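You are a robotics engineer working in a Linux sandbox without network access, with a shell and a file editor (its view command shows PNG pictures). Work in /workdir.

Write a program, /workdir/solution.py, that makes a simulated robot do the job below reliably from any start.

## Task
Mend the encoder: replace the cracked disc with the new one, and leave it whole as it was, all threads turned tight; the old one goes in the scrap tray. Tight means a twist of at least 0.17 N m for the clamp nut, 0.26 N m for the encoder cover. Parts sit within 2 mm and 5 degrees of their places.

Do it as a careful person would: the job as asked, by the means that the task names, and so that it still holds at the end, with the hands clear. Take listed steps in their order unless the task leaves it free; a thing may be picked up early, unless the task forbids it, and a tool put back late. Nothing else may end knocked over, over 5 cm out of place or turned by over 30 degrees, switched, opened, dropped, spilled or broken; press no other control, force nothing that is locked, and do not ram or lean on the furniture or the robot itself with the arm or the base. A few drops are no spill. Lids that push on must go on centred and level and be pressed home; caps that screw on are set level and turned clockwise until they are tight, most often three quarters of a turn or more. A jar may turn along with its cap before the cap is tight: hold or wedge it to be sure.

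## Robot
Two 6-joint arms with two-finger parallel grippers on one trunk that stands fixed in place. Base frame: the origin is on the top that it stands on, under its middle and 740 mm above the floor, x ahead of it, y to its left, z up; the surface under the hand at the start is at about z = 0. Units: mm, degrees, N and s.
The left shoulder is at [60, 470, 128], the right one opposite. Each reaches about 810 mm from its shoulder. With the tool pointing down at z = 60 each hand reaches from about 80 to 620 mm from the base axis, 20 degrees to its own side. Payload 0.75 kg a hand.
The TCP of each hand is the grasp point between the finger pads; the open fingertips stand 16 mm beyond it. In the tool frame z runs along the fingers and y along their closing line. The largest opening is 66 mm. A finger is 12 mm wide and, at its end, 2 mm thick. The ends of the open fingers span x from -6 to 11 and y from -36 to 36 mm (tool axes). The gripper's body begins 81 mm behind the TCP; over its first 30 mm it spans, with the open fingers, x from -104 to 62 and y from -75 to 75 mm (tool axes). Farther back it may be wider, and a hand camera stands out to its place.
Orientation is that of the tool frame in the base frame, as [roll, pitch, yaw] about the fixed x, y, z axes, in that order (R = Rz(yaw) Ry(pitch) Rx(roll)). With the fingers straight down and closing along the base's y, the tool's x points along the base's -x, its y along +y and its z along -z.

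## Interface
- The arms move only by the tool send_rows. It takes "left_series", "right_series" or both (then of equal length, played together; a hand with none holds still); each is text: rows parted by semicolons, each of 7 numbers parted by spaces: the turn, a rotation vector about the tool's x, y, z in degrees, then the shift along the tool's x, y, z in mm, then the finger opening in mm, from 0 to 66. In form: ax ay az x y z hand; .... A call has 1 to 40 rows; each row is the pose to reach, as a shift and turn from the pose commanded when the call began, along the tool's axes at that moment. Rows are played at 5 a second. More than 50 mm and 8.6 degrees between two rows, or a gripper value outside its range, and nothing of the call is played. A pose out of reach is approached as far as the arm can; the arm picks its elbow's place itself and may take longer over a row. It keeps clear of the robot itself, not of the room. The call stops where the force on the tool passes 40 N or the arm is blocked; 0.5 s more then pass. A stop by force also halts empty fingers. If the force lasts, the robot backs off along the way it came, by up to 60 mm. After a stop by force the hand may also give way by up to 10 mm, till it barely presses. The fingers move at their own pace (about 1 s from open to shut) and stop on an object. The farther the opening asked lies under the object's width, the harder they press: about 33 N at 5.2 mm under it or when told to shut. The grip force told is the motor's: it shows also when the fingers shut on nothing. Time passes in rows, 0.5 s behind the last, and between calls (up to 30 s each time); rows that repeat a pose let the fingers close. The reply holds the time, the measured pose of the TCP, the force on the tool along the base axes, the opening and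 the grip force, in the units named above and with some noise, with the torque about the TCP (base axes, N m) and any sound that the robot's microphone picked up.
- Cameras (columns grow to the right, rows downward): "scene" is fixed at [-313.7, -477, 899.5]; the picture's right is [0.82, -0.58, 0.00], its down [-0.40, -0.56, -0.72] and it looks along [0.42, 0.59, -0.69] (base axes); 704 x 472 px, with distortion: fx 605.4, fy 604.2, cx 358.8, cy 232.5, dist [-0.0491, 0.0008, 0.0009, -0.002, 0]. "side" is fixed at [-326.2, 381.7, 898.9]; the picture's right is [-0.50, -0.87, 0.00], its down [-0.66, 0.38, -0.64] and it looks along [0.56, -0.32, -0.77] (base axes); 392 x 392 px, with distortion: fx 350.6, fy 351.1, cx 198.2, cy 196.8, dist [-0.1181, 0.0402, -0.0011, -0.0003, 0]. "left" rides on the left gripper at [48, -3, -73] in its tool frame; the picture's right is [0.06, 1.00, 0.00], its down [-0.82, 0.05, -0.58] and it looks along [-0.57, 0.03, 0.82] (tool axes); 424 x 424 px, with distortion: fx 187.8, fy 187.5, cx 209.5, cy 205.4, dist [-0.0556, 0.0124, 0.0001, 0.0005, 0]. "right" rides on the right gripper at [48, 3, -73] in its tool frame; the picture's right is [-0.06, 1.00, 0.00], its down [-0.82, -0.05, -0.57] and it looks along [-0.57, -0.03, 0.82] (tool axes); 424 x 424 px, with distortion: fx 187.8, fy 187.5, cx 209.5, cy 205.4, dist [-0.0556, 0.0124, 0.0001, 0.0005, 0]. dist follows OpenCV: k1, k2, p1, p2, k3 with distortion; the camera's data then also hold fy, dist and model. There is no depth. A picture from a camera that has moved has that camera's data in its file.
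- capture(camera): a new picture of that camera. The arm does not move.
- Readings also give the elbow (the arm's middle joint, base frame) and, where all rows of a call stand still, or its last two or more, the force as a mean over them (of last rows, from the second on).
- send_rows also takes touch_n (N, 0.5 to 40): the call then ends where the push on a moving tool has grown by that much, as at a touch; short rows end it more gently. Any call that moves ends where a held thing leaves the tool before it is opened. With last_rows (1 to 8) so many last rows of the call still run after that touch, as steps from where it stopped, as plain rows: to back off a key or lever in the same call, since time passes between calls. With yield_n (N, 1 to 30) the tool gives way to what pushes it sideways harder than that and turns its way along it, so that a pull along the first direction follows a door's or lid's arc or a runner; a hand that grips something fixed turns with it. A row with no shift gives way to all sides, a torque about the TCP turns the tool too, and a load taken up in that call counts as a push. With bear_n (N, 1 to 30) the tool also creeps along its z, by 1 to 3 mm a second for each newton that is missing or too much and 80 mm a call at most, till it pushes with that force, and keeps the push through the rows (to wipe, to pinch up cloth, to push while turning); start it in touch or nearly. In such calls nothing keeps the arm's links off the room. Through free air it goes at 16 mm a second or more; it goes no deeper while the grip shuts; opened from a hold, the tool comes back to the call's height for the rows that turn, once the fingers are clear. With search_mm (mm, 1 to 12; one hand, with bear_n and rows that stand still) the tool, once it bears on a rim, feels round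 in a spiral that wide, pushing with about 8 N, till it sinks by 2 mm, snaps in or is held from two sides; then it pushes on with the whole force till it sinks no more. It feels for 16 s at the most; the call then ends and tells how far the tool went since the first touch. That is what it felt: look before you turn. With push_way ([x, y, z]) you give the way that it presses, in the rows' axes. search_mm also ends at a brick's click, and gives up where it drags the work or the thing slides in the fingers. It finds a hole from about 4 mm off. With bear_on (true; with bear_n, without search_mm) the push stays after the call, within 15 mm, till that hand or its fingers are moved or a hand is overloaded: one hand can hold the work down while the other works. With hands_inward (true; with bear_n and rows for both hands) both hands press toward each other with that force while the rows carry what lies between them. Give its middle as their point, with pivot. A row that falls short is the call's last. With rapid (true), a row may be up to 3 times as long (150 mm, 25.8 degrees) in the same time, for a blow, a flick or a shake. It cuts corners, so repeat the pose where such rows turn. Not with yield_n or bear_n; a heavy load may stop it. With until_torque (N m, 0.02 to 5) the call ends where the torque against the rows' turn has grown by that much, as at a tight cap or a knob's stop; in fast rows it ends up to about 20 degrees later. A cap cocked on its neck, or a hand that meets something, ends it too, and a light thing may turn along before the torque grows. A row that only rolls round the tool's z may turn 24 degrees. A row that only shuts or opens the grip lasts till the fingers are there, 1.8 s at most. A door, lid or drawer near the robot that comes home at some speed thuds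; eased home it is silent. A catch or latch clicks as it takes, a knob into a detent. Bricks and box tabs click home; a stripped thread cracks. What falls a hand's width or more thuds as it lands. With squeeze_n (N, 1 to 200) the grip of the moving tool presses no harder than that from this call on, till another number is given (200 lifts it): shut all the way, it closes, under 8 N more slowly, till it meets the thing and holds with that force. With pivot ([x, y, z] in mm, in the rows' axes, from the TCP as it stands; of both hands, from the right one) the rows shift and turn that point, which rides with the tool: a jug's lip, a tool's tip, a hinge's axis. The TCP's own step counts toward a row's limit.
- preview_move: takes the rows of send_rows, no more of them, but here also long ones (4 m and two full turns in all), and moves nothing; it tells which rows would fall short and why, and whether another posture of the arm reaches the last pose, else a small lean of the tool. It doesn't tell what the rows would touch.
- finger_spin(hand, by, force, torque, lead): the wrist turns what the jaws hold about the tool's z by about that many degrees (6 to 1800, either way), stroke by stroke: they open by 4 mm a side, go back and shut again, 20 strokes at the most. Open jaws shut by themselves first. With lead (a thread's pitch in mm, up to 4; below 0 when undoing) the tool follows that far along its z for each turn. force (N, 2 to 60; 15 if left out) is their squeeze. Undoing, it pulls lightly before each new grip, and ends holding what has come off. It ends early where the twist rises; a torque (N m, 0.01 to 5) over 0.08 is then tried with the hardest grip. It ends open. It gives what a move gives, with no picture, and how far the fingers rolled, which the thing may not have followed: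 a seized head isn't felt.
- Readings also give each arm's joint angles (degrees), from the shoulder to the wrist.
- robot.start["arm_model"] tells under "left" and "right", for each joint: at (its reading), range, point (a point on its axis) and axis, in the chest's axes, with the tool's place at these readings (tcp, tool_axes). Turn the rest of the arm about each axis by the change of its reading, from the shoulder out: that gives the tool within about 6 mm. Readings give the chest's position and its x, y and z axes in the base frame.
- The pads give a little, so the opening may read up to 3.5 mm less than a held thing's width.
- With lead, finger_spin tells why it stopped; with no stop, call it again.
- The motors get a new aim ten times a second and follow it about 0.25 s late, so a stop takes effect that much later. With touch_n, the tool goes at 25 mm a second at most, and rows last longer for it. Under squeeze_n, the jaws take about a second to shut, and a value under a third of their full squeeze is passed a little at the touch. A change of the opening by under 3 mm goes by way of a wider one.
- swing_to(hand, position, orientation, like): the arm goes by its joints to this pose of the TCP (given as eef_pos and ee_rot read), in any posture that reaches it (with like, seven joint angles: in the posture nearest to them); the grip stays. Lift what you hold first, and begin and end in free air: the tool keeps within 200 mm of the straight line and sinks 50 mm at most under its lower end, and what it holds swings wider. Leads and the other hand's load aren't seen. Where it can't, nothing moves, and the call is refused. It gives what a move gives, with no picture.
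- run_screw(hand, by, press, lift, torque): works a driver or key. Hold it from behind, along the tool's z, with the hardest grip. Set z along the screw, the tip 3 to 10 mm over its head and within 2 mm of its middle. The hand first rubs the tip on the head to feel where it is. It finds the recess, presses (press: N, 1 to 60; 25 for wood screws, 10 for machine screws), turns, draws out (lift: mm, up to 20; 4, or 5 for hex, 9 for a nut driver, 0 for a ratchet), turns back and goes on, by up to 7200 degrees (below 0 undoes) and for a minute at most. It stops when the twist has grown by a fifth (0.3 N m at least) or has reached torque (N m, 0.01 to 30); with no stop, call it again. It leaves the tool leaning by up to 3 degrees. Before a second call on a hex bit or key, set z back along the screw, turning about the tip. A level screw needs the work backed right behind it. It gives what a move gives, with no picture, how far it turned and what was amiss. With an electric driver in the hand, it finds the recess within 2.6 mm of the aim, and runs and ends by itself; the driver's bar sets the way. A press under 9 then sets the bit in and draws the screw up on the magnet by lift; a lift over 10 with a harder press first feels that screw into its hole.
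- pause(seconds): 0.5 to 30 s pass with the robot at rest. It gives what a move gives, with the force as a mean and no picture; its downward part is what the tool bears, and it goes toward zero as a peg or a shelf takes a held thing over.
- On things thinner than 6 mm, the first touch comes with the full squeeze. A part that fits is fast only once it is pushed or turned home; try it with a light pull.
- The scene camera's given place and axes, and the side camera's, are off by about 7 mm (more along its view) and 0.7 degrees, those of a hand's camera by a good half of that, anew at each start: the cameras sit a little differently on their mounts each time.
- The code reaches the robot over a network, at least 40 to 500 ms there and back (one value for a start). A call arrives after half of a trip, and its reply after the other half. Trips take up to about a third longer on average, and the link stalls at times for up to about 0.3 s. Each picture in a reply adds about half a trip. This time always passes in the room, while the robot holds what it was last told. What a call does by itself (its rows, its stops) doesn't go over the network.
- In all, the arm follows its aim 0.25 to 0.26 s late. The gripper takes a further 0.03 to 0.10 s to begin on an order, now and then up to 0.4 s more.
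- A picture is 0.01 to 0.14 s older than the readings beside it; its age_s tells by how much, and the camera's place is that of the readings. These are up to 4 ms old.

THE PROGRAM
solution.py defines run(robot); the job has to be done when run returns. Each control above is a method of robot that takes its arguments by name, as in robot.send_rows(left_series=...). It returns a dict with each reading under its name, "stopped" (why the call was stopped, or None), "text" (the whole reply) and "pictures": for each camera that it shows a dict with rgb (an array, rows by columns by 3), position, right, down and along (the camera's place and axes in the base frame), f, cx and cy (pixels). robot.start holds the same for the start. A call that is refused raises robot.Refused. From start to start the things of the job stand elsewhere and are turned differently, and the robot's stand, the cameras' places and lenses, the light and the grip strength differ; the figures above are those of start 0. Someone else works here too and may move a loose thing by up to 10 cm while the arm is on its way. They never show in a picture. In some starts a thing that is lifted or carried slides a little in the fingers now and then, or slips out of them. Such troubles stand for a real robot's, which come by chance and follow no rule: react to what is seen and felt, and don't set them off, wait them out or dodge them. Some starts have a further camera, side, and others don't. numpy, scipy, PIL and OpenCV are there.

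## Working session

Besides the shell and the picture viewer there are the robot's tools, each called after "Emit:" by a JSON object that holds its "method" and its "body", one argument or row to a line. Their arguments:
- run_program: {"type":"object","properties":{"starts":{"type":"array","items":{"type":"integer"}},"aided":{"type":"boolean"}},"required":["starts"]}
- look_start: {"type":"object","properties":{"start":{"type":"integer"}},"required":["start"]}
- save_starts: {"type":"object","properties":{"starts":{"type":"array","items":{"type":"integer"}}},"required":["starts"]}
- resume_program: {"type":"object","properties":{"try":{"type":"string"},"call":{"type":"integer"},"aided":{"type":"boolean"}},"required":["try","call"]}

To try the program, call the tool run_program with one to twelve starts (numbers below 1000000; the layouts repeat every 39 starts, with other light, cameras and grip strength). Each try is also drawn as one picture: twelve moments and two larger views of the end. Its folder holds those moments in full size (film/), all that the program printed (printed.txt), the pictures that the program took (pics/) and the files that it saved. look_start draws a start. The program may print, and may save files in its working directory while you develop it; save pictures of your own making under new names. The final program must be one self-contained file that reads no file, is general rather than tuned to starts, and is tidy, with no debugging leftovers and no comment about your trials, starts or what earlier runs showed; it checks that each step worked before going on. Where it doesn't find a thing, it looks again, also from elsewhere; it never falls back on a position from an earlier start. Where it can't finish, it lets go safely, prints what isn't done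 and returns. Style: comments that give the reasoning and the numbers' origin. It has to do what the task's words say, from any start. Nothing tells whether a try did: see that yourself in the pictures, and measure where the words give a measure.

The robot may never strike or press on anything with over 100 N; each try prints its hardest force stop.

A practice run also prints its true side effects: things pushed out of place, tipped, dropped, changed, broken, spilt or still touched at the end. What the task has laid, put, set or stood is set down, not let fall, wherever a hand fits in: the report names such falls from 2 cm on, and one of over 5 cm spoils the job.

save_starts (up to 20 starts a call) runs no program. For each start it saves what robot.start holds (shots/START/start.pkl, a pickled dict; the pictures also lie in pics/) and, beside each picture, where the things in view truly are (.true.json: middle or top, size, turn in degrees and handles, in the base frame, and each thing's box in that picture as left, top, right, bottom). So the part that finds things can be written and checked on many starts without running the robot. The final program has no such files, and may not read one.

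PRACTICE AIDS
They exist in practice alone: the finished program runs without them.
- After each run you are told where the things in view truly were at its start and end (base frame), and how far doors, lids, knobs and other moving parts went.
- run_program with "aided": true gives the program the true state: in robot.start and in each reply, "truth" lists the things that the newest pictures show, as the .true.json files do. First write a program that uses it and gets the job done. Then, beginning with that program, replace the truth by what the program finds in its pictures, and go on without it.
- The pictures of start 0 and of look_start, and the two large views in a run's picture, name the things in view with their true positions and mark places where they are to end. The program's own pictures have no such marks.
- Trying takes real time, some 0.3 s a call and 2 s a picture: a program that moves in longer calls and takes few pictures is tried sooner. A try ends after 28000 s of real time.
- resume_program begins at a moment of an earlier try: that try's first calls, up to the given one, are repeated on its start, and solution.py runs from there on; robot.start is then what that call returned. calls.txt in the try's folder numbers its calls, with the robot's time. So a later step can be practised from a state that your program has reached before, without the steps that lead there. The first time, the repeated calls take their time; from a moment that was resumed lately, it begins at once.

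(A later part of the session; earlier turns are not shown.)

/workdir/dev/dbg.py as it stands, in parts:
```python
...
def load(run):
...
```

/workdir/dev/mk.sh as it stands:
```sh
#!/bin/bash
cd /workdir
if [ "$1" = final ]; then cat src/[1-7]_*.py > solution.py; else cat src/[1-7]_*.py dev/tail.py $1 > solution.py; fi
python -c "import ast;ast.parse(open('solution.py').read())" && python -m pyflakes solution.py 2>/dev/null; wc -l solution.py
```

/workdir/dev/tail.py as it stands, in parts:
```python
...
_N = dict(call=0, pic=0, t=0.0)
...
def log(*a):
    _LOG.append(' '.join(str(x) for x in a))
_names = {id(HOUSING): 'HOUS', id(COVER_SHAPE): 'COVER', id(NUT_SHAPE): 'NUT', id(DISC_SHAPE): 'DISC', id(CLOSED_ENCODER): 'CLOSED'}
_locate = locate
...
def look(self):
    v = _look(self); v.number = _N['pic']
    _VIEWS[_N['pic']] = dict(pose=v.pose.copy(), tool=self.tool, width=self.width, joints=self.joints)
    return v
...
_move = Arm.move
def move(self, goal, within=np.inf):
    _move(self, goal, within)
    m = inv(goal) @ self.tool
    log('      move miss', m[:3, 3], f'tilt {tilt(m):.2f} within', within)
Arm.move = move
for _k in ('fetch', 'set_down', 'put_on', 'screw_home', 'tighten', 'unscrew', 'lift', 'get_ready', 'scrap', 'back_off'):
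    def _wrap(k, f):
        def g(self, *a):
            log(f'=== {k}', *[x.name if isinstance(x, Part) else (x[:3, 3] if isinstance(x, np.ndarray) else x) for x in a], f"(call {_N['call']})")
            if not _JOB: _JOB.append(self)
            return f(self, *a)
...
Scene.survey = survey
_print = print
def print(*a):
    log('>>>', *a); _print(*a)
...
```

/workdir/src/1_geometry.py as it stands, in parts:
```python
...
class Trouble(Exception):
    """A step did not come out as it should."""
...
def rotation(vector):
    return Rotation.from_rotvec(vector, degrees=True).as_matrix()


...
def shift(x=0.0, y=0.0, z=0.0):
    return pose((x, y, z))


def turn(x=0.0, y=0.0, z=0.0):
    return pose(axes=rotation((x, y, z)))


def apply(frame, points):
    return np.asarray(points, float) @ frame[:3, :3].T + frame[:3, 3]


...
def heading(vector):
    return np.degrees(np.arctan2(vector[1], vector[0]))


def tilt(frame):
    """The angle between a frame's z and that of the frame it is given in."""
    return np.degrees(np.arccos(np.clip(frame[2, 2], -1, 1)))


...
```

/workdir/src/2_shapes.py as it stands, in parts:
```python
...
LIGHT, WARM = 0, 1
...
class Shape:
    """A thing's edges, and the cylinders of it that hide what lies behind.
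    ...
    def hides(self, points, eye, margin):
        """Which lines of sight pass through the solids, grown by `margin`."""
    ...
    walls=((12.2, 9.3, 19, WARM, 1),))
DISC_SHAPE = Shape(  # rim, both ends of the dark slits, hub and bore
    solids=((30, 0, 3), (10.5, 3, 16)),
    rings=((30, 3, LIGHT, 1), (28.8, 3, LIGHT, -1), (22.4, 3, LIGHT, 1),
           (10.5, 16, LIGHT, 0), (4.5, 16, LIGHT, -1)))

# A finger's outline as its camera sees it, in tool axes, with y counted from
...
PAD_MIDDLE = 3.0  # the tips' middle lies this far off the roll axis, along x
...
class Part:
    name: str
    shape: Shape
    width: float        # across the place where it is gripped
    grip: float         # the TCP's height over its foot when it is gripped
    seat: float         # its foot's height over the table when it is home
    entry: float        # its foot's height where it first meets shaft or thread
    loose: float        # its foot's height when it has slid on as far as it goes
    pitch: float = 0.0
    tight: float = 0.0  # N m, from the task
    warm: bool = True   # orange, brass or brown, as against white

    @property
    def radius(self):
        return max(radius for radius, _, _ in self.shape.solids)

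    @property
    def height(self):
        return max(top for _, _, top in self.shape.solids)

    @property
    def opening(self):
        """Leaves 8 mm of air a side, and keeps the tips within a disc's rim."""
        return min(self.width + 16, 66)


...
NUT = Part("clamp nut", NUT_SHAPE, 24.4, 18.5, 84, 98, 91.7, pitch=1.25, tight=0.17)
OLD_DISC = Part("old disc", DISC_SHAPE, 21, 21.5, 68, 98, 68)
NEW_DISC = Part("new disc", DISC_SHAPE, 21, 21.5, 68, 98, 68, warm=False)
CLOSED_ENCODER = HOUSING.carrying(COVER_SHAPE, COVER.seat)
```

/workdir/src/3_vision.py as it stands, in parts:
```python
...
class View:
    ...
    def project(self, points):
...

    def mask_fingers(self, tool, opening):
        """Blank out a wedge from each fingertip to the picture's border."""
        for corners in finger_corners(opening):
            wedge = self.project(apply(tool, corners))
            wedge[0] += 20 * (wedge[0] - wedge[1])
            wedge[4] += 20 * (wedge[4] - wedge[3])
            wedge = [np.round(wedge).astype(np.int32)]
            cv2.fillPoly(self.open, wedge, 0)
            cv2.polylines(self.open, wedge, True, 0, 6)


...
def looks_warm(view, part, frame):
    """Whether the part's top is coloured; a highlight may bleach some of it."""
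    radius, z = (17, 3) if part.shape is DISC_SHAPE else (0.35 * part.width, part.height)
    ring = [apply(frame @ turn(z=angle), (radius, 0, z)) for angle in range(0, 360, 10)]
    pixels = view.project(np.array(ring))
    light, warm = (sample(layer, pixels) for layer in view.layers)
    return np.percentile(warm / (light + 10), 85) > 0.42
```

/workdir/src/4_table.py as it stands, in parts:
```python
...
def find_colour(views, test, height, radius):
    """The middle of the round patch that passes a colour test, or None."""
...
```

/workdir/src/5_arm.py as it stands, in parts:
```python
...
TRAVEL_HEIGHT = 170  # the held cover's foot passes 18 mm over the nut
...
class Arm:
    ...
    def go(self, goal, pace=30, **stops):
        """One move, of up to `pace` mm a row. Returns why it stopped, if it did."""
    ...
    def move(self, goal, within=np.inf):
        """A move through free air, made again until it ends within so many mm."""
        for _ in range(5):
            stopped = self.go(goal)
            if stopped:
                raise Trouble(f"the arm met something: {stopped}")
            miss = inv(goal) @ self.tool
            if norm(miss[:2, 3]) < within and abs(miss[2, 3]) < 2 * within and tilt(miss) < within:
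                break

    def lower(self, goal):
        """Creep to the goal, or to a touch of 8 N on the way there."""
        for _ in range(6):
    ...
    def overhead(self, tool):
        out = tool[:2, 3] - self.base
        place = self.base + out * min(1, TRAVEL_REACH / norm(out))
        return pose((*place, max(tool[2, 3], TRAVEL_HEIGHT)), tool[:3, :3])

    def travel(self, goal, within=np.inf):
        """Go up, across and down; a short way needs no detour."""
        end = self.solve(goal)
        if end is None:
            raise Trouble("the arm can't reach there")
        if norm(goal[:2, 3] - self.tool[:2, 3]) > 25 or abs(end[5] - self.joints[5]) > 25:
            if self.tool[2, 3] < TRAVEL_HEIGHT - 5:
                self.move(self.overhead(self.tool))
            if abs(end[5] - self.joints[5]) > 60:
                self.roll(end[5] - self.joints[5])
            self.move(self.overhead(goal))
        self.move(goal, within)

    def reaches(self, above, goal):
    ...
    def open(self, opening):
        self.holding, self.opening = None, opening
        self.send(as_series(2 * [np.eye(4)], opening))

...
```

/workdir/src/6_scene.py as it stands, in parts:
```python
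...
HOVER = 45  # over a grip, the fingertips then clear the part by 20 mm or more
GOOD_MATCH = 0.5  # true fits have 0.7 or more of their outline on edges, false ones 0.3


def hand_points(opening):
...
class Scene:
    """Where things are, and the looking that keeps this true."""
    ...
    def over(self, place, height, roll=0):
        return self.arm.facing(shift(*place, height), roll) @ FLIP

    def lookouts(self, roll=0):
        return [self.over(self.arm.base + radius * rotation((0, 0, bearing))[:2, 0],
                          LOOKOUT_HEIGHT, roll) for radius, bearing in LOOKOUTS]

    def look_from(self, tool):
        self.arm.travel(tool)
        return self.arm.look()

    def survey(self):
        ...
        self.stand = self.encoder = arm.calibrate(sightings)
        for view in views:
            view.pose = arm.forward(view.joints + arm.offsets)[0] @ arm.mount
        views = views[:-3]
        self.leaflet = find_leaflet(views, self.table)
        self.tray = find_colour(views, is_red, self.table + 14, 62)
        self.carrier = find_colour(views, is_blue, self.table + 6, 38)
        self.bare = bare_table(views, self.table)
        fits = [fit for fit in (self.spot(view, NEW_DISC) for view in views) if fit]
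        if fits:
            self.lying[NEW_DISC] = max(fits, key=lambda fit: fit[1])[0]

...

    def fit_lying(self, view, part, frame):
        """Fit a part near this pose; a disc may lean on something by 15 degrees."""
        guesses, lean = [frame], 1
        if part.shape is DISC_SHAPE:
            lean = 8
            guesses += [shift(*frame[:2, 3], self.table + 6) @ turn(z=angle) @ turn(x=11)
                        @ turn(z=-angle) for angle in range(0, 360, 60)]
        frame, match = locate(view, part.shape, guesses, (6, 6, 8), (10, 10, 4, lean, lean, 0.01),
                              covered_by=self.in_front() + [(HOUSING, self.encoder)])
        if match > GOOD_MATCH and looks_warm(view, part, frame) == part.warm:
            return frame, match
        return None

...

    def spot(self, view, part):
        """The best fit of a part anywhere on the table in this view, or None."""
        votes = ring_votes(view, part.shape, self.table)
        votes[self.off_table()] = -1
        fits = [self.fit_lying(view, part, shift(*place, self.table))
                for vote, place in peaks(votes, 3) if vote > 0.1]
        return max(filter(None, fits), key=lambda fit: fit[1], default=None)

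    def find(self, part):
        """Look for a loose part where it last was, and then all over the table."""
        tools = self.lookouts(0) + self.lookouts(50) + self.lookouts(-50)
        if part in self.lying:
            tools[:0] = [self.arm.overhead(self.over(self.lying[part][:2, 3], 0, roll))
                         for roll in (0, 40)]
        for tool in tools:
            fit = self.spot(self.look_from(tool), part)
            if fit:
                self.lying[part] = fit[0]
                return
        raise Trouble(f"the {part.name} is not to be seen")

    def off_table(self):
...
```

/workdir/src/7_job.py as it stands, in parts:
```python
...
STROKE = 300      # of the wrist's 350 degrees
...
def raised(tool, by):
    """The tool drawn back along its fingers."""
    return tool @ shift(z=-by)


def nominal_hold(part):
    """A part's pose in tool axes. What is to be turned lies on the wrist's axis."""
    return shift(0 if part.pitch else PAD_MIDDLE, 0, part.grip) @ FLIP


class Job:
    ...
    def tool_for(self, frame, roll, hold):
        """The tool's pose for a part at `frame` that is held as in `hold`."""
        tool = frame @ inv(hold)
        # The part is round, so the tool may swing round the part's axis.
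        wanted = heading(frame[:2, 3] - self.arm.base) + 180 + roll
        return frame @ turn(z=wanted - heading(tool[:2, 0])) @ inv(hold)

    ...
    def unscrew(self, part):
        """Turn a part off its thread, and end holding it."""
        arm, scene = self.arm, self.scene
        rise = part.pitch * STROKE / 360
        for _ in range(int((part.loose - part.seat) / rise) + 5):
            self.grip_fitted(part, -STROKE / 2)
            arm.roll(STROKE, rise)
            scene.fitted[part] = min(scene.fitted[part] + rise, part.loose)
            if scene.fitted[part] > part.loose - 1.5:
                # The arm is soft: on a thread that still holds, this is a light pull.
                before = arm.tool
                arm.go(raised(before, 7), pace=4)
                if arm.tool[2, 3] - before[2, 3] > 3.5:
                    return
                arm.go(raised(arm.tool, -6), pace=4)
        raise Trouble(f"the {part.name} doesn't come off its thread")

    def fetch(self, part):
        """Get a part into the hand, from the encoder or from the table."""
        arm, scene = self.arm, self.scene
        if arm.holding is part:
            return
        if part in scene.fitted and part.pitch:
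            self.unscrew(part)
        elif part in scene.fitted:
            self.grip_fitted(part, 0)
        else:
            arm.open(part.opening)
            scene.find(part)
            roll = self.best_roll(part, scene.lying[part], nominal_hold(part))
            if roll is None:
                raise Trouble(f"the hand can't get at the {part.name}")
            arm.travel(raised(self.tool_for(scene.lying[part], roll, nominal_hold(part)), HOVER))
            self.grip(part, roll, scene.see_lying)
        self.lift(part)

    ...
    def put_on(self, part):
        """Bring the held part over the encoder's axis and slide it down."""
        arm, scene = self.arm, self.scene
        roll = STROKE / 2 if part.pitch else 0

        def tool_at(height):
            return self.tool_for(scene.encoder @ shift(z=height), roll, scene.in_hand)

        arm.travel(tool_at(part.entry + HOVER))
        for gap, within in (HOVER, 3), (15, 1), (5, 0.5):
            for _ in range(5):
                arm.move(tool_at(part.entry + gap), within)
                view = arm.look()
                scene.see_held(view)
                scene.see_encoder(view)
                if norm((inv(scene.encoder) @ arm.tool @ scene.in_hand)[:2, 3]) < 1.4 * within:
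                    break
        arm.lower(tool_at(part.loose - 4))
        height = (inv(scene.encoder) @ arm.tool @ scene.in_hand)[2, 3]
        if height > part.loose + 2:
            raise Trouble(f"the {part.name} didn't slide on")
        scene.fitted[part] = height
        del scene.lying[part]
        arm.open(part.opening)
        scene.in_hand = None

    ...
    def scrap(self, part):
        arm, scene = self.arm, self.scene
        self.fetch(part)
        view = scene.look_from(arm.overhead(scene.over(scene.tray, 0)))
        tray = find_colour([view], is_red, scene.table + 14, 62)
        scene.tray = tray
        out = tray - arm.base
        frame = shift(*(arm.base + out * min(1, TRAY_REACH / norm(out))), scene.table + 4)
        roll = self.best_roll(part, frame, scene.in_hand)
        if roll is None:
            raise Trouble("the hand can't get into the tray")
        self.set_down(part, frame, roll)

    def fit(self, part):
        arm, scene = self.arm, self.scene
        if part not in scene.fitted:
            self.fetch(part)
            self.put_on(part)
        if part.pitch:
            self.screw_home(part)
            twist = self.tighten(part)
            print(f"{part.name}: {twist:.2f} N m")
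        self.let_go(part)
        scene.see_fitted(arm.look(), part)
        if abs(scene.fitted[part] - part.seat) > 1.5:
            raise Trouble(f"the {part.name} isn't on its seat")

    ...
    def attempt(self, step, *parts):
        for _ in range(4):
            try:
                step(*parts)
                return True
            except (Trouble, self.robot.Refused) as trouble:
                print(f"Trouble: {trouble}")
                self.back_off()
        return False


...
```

```bash
cd /workdir && python - <<'EOF'
import numpy as np,cv2
o=np.load('runs/019_start0/out.npy')
ims=[]
for j in range(6):
    im=np.full((300,520,3),255,np.uint8)
    for col,y in (((150,150,150),o[:,0]),((255,0,0),o[:,1+j]),((0,160,0),o[:,7+j])):
        p=np.c_[10+np.arange(len(o))*5.3,150-y*40].astype(np.int32); cv2.polylines(im,[p],False,col,1,cv2.LINE_AA)
    cv2.putText(im,f'J{j+1}',(5,15),0,.5,(0,0,0)); ims.append(im)
cv2.imwrite('/tmp/m.png',np.vstack([np.hstack(ims[:3]),np.hstack(ims[3:])]))
EOF
```

```text
(no output)
```

View /tmp/m.png

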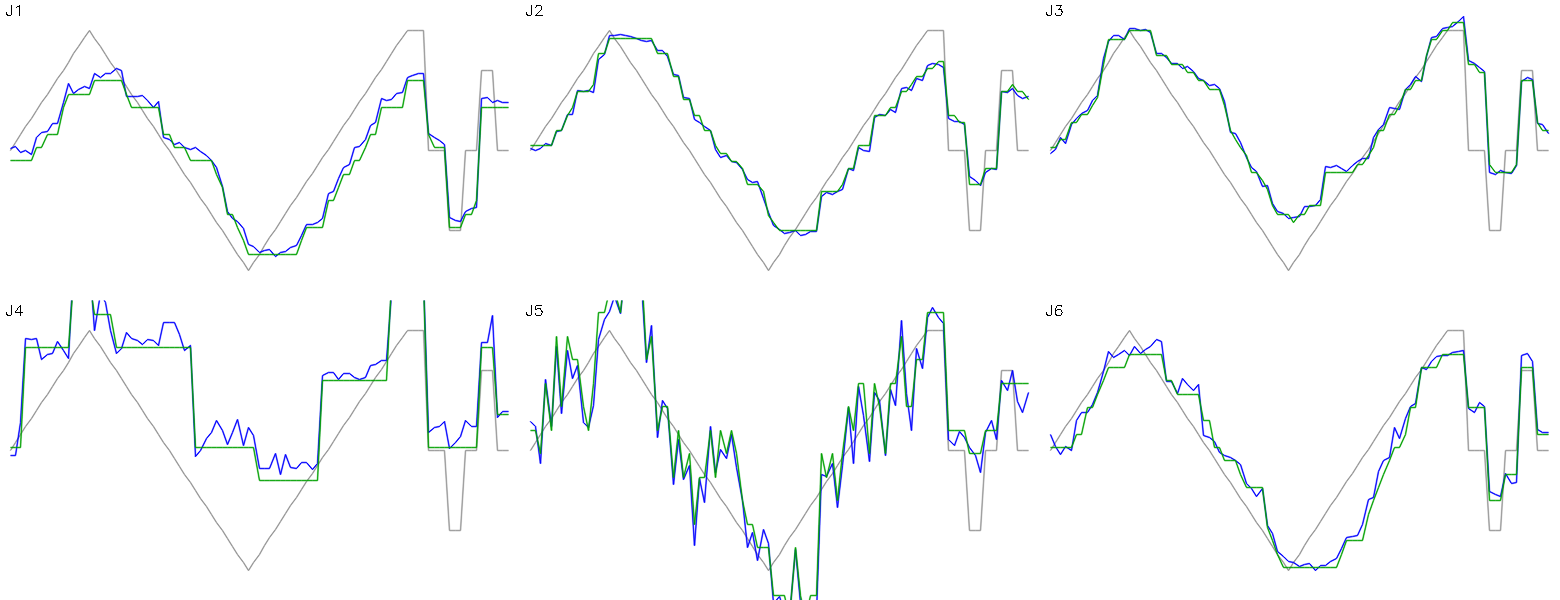

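```bash
cd /workdir && cat > dev/show.py <<'EOF'
"""show.py RUN [-z zoom] [-b box] pics... : overlays of the fits"""
import sys,pickle,numpy as np,cv2,argparse
ap=argparse.ArgumentParser(); ap.add_argument('items',nargs='+'); ap.add_argument('-z',type=float,default=1.2); ap.add_argument('-b',type=int,default=0); ap.add_argument('-c',type=int,default=3); ap.add_argument('-n',action='store_true'); ap.add_argument('-f',default='')
a=ap.parse_args(); ims=[]
for it in a.items:
    if '_' in it: run=it; D=pickle.load(open(f'/workdir/runs/{run}/dbg.pkl','rb')); continue
    n=int(it); rgb=np.asarray(D['pics'][n]['rgb']).astype(np.uint8); im=cv2.resize(rgb,None,fx=a.z,fy=a.z,interpolation=cv2.INTER_CUBIC)
    fits=[f for f in D['fits'] if f['pic']==n and a.f in f['name']]; lab=f'{run} p{n}'
    for k,f in enumerate(fits):
        col=[(0,255,0),(255,0,255),(0,255,255),(255,255,0)][k%4]; lab+=f" {f['name']}{f['match']:.2f}"
        if not a.n:
            for p in f['px']: cv2.circle(im,tuple(np.round(((p+.5)*a.z-.5)*4).astype(int).tolist()),4,col,-1,cv2.LINE_AA,2)
    if a.b:
        c=fits[-1]['px'].mean(0) if fits and len(fits[-1]['px']) else np.array([212,212]); c=np.clip(c,a.b/2,424-a.b/2); x,y=((c-a.b/2)*a.z).astype(int); im=im[y:y+int(a.b*a.z),x:x+int(a.b*a.z)].copy()
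    cv2.putText(im,lab[:70],(3,14),0,0.45,(0,0,0),3); cv2.putText(im,lab[:70],(3,14),0,0.45,(255,255,0),1); ims.append(im)
h=max(i.shape[0] for i in ims); w=max(i.shape[1] for i in ims); c=min(a.c,len(ims))
W=np.zeros((h*((len(ims)+c-1)//c),w*c,3),np.uint8)
for k,i in enumerate(ims): W[k//c*h:k//c*h+i.shape[0],k%c*w:k%c*w+i.shape[1]]=i
cv2.imwrite('/tmp/m.png',W[...,::-1])
EOF
python dev/show.py 017_start0 78 80 81 3 73 74 -z 1.2
```

```text
(no output)
```

View /tmp/m.png

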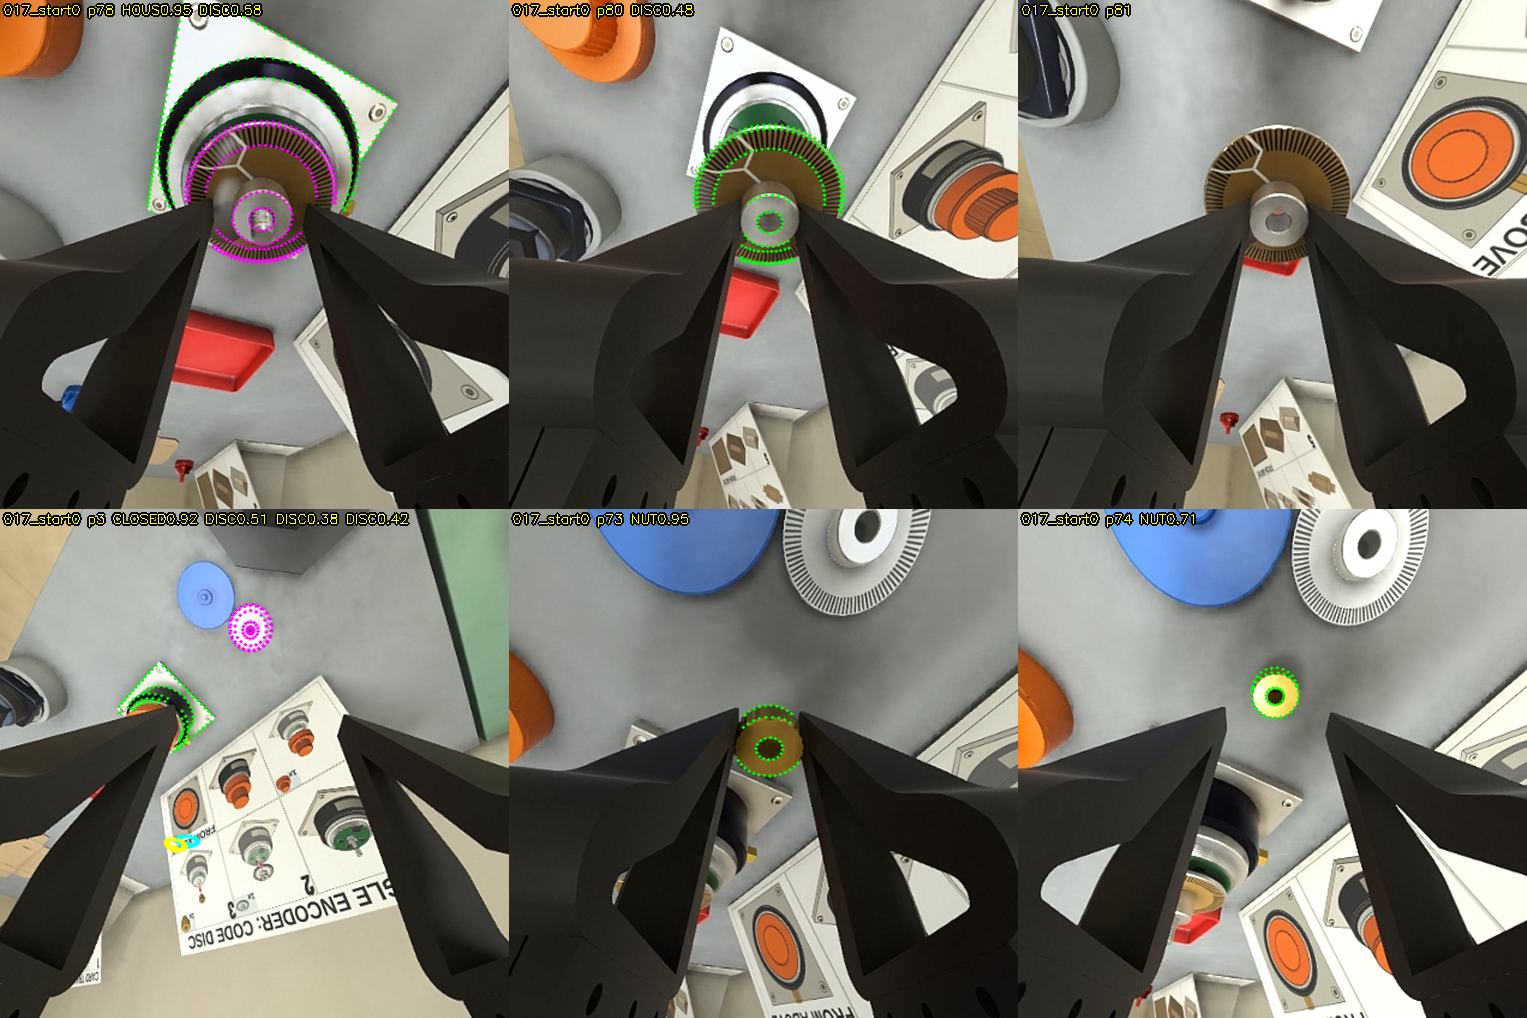

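```bash
cd /workdir && python - <<'EOF'
def sub(p,a,b,n=1):
    s=open(p).read(); assert s.count(a)>=1,(p,a); open(p,'w').write(s.replace(a,b) if n==0 else s.replace(a,b,n))
p='src/2_shapes.py'
sub(p,'''DISC_SHAPE = Shape(  # rim, both ends of the dark slits, hub and bore
    solids=((30, 0, 3), (10.5, 3, 16)),
    rings=((30, 3, LIGHT, 1), (28.8, 3, LIGHT, -1), (22.4, 3, LIGHT, 1),
           (10.5, 16, LIGHT, 0), (4.5, 16, LIGHT, -1)))
''','''NEW_DISC_SHAPE = Shape(  # white rim, both ends of the dark slits, hub and bore
    solids=((30, 0, 3), (10.5, 3, 16)),
    rings=((30, 3, LIGHT, 1), (28.8, 3, LIGHT, -1), (22.4, 3, LIGHT, 1),
           (10.5, 16, LIGHT, 0), (4.5, 16, LIGHT, -1)))
OLD_DISC_SHAPE = Shape(  # the same, but brown round its grey hub
    solids=NEW_DISC_SHAPE.solids,
    rings=((30, 3, WARM, 0), (22.4, 3, WARM, 1), (10.5, 3, WARM, -1),
           (10.5, 16, LIGHT, 0), (4.5, 16, LIGHT, -1)))
''')
sub(p,'Part("old disc", DISC_SHAPE','Part("old disc", OLD_DISC_SHAPE')
sub(p,'Part("new disc", DISC_SHAPE','Part("new disc", NEW_DISC_SHAPE')
sub(p,'''    @property
    def radius(self):''','''    @property
    def threaded(self):
        return self.pitch > 0

    @property
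    def radius(self):''')
sub('src/3_vision.py','(17, 3) if part.shape is DISC_SHAPE else (0.35 * part.width, part.height)','(0.35 * part.width, part.height) if part.threaded else (17, 3)')
sub('src/3_vision.py','''    def mask_fingers(self''','''    def mask(self, shape, frame):
        """Blank out what a round thing hides."""
        circle = rotation(np.outer(np.arange(0, 360, 15), (0, 0, 1)))[:, :, 0]
        for radius, foot, top in shape.solids:
            ends = np.vstack([(radius + 2) * circle + (0, 0, z) for z in (foot, top)])
            pixels = np.int32(self.project(apply(frame, ends)))
            cv2.fillConvexPoly(self.open, cv2.convexHull(pixels), 0)

    def mask_fingers(self''')
p='src/5_arm.py'
sub(p,'''    def move(self, goal, within=np.inf):
        """A move through free air, made again until it ends within so many mm."""
        for _ in range(5):
            stopped = self.go(goal)
            if stopped:
                raise Trouble(f"the arm met something: {stopped}")
            miss = inv(goal) @ self.tool
            if norm(miss[:2, 3]) < within and abs(miss[2, 3]) < 2 * within and tilt(miss) < within:
                break
''','''    def move(self, goal, within=6.0):
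        """Move through free air, and again until the tool is within so many mm.

        The joints stick and slip, so each try ends about 1 mm off, at random.
        """
        for _ in range(10):
            miss = inv(goal) @ self.tool
            if (norm(miss[:2, 3]) < within and abs(miss[2, 3]) < within + 0.7
                    and tilt(miss) < 1.2 and abs(heading(miss[:, 0])) < 5):
                break
            stopped = self.go(goal)
            if stopped:
                raise Trouble(f"the arm met something: {stopped}")
''')
sub(p,'def travel(self, goal, within=np.inf):','def travel(self, goal):')
sub(p,'        self.move(goal, within)\n','        self.move(goal)\n')
sub(p,'''            if self.tool[2, 3] < TRAVEL_HEIGHT - 5:
                self.move(self.overhead(self.tool))
''','''            self.move(self.overhead(self.tool))
''')
p='src/6_scene.py'
sub(p,'if part.shape is DISC_SHAPE:','if not part.threaded:')
sub(p,'def fit_lying(self, view, part, frame):','def fit_lying(self, view, part, frame, least=GOOD_MATCH):')
sub(p,'if match > GOOD_MATCH and looks_warm','if match > least and looks_warm')
sub(p,'def spot(self, view, part):','def spot(self, view, part, least=GOOD_MATCH):')
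sub(p,'self.fit_lying(view, part, shift(*place, self.table))','self.fit_lying(view, part, shift(*place, self.table), least)')
sub(p,'(self.spot(view, NEW_DISC) for view in views)','(self.spot(view, NEW_DISC, FAR_MATCH) for view in views)')
sub(p,'''false ones 0.3
''','''false ones 0.3
FAR_MATCH = 0.35  # from afar, close edges blur into one; a near look then decides
''')
sub(p,'''        tools = self.lookouts(0) + self.lookouts(50) + self.lookouts(-50)
        if part in self.lying:
            tools[:0] = [self.arm.overhead(self.over(self.lying[part][:2, 3], 0, roll))
                         for roll in (0, 40)]
        for tool in tools:
            fit = self.spot(self.look_from(tool), part)
            if fit:
                self.lying[part] = fit[0]
                return
        raise Trouble(f"the {part.name} is not to be seen")
''','''        def leads():
            if part in self.lying:
                yield self.lying.pop(part)
            for tool in self.lookouts(0) + self.lookouts(50) + self.lookouts(-50):
                fit = self.spot(self.look_from(tool), part, FAR_MATCH)
                if fit:
                    yield fit[0]

        for lead in leads():
            for roll in 0, 40:
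                tool = self.arm.overhead(self.over(lead[:2, 3], 0, roll))
                fit = self.spot(self.look_from(tool), part)
                if fit:
                    self.lying[part] = fit[0]
                    return
        raise Trouble(f"the {part.name} is not to be seen")

    def find_tray(self):
        """Look at the tray past the held disc, until it shows where it is expected."""
        def leads():
            for _ in range(2):
                if self.tray is not None:
                    yield self.tray
            for bearing in -75, -90, -62:
                yield self.arm.base + 560 * rotation((0, 0, bearing))[:2, 0]
                if self.tray is not None:
                    yield self.tray

        for place in leads():
            # The camera sees freely along the fingers; leaning out, they reach.
            view = self.look_from(self.over(place, self.table) @ turn(y=-30) @ shift(-40, 0, -210))
            if self.arm.holding:
                view.mask(self.arm.holding.shape, self.arm.tool @ self.in_hand)
            self.tray = find_colour([view], is_red, self.table + 14, 62)
            if self.tray is not None and norm(self.tray - place) < 25:
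                return
        raise Trouble("the scrap tray is not to be seen")
''')
p='src/7_job.py'
sub(p,'0 if part.pitch else PAD_MIDDLE','0 if part.threaded else PAD_MIDDLE')
sub(p,'''        for _ in range(5):
            frame = see(arm.look(), part)
            goal = self.tool_for(frame, roll, nominal_hold(part))
            miss = (inv(goal) @ arm.tool)[:3, 3]
            if norm(miss[:2]) < 0.7 and abs(miss[2]) < 1.2:
                break
            if norm(miss[:2]) > 3 and miss[2] < -15:  # line up before coming down
                goal = raised(goal, -miss[2])
            arm.move(goal, within=0.5)
''','''        for _ in range(4):
            goal = self.tool_for(see(arm.look(), part), roll, nominal_hold(part))
            miss = (inv(goal) @ arm.tool)[:3, 3]
            if miss[2] < -15:  # line up before coming down
                arm.move(raised(goal, -miss[2]), within=3)
            arm.move(goal, within=1.2)
            if norm(miss) < 7:
                break
''')
sub(p,'''                arm.go(raised(before, 7), pace=4)
                if arm.tool[2, 3] - before[2, 3] > 3.5:
                    return
                arm.go(raised(arm.tool, -6), pace=4)
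''','''                arm.go(raised(before, 5), pace=4)
                if arm.tool[2, 3] - before[2, 3] > 2:
                    return
                arm.go(raised(arm.tool, -4), pace=4)
''')
sub(p,'if part in scene.fitted and part.pitch:','if part in scene.fitted and part.threaded:')
sub(p,'roll = STROKE / 2 if part.pitch else 0','roll = STROKE / 2 if part.threaded else 0')
sub(p,'        if part.pitch:\n','        if part.threaded:\n')
sub(p,'''        for gap, within in (HOVER, 3), (15, 1), (5, 0.5):''','''        for gap, within in (HOVER, 4), (15, 1.5), (5, 0.7):''')
sub(p,'''        view = scene.look_from(arm.overhead(scene.over(scene.tray, 0)))
        tray = find_colour([view], is_red, scene.table + 14, 62)
        scene.tray = tray
        out = tray - arm.base
''','''        scene.find_tray()
        out = scene.tray - arm.base
''')
p='dev/tail.py'
sub(p,"id(DISC_SHAPE): 'DISC'","id(NEW_DISC_SHAPE): 'DISC', id(OLD_DISC_SHAPE): 'OLD'")
sub(p,'def move(self, goal, within=np.inf):','def move(self, goal, within=6.0):')
sub(p,"""    _move(self, goal, within)
    m = inv(goal) @ self.tool
    log(""","""    n = _N['call']; _move(self, goal, within)
    m = inv(goal) @ self.tool
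    if _N['call'] > n: log(""")
sub(p,"_print = print\n","""_ft = Scene.find_tray
def find_tray(self):
    _ft(self); log('   tray', self.tray)
Scene.find_tray = find_tray
_print = print
""")
EOF
cat > dev/lg.sh <<'EOF'
#!/bin/bash
# lg.sh RUN FROM-PATTERN [TO-PATTERN] : condensed log
sed -n "/$2/,/${3:-XXXXX}/p" /workdir/runs/$1/log.txt | sed -e 's/ 0\.000/ 0/g' -e 's/stopped in row/STOP/' -e 's/(left hand): the force on the tool/force/' -e 's/\/send n/ n/' | cut -c1-${W:-220}
EOF
chmod +x dev/lg.sh; dev/mk.sh
```

```text
1445 solution.py
```

Emit:
{"method": "run_program", "body": {
  "starts": [0],
  "aided": true
}}

```text
start 0: the program ran to its end; ended at 729 s after 430 calls; force stops 0; side effects: none; picture: runs/020_start0/film.png
truly, at the start (base frame, mm): new disc middle [169.0, 338.0, 8.0], turned -102.0 degrees; encoder cover middle [175.0, 140.0, 82.0], turned -90.0 degrees; encoder scrap top [215.0, -90.0, 4.0], turned -90.0 degrees; leaflet middle [388.0, 174.0, 133.0], turned -88.0 degrees; disc carrier middle [102.0, 316.0, 11.0], turned -82.0 degrees; card tray left back ear middle [234.0, -558.0, 2.0], turned to 0.0 degrees (shut 90.0, open 0.0); card tray left inner wall middle [145.0, -488.0, 2.0], turned to 0.0 degrees (shut 90.0, open 0.0); card tray left wall top middle [145.0, -520.0, 2.0], turned to 0.0 degrees (shut 90.0, open 0.0); leaflet middle [474.0, -680.0, 133.0], turned -90.0 degrees; card tray left outer wall middle [145.0, -552.0, 2.0], turned to 0.0 degrees (shut 90.0, open 0.0); card tray back wall middle [236.0, -680.0, 2.0], turned to 0.0 degrees (shut 90.0, open 0.0); card tray middle [145.0, -680.0, 2.0], turned -90.0 degrees; blue impeller middle [50.0, -320.0, 23.0], turned -79.0 degrees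; red impeller middle [320.0, -770.0, 23.0], turned -90.0 degrees
truly, at the end (base frame, mm): new disc middle [175.0, 140.0, 76.0], turned 178.0 degrees; encoder cover middle [175.0, 140.0, 82.0], turned -23.0 degrees; cracked disc middle [214.0, -74.0, 12.0], turned -93.0 degrees; encoder scrap top [215.0, -90.0, 4.0], turned -90.0 degrees; leaflet middle [388.0, 174.0, 133.0], turned -88.0 degrees; disc carrier middle [102.0, 316.0, 11.0], turned -82.0 degrees; scrap tray middle [215.0, -90.0, 12.0], turned -90.0 degrees; card tray left back ear middle [234.0, -558.0, 2.0], turned to 0.0 degrees (shut 90.0, open 0.0); card tray left inner wall middle [145.0, -488.0, 2.0], turned to 0.0 degrees (shut 90.0, open 0.0); card tray left wall top middle [145.0, -520.0, 2.0], turned to 0.0 degrees (shut 90.0, open 0.0); leaflet middle [474.0, -680.0, 133.0], turned -90.0 degrees; card tray left outer wall middle [145.0, -552.0, 2.0], turned to 0.0 degrees (shut 90.0, open 0.0); card tray back wall middle [236.0, -680.0, 2.0], turned to 0.0 degrees (shut 90.0, open 0.0); card tray middle [145.0, -680.0, 2.0], turned -90.0 degrees; blue impeller middle [50.0, -320.0, 23.0], turned -79.0 degrees; red impeller middle [320.0, -770.0, 23.0], turned -90.0 degrees
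truly, parts that move: card tray left back ear turns from 90 (shut) to 0 (open) degrees: 0 at the start, 0 to 0 on the way, 0 at the end; card tray left inner wall turns from 90 (shut) to 0 (open) degrees: 0 at the start, 0 to 0 on the way, 0 at the end; card tray left wall top turns from 90 (shut) to 0 (open) degrees: 0 at the start, 0 to 0 on the way, 0 at the end; card tray left outer wall turns from 90 (shut) to 0 (open) degrees: 0 at the start, 0 to 0 on the way, 0 at the end; card tray back wall turns from 90 (shut) to 0 (open) degrees: 0 at the start, 0 to 0 on the way, 0 at the end
clamp nut: 0.35 N m
Trouble: the cover is no longer where it was
cover: 0.50 N m
Done.
calls 430 pics 83 time 729.1 cpu 13
```

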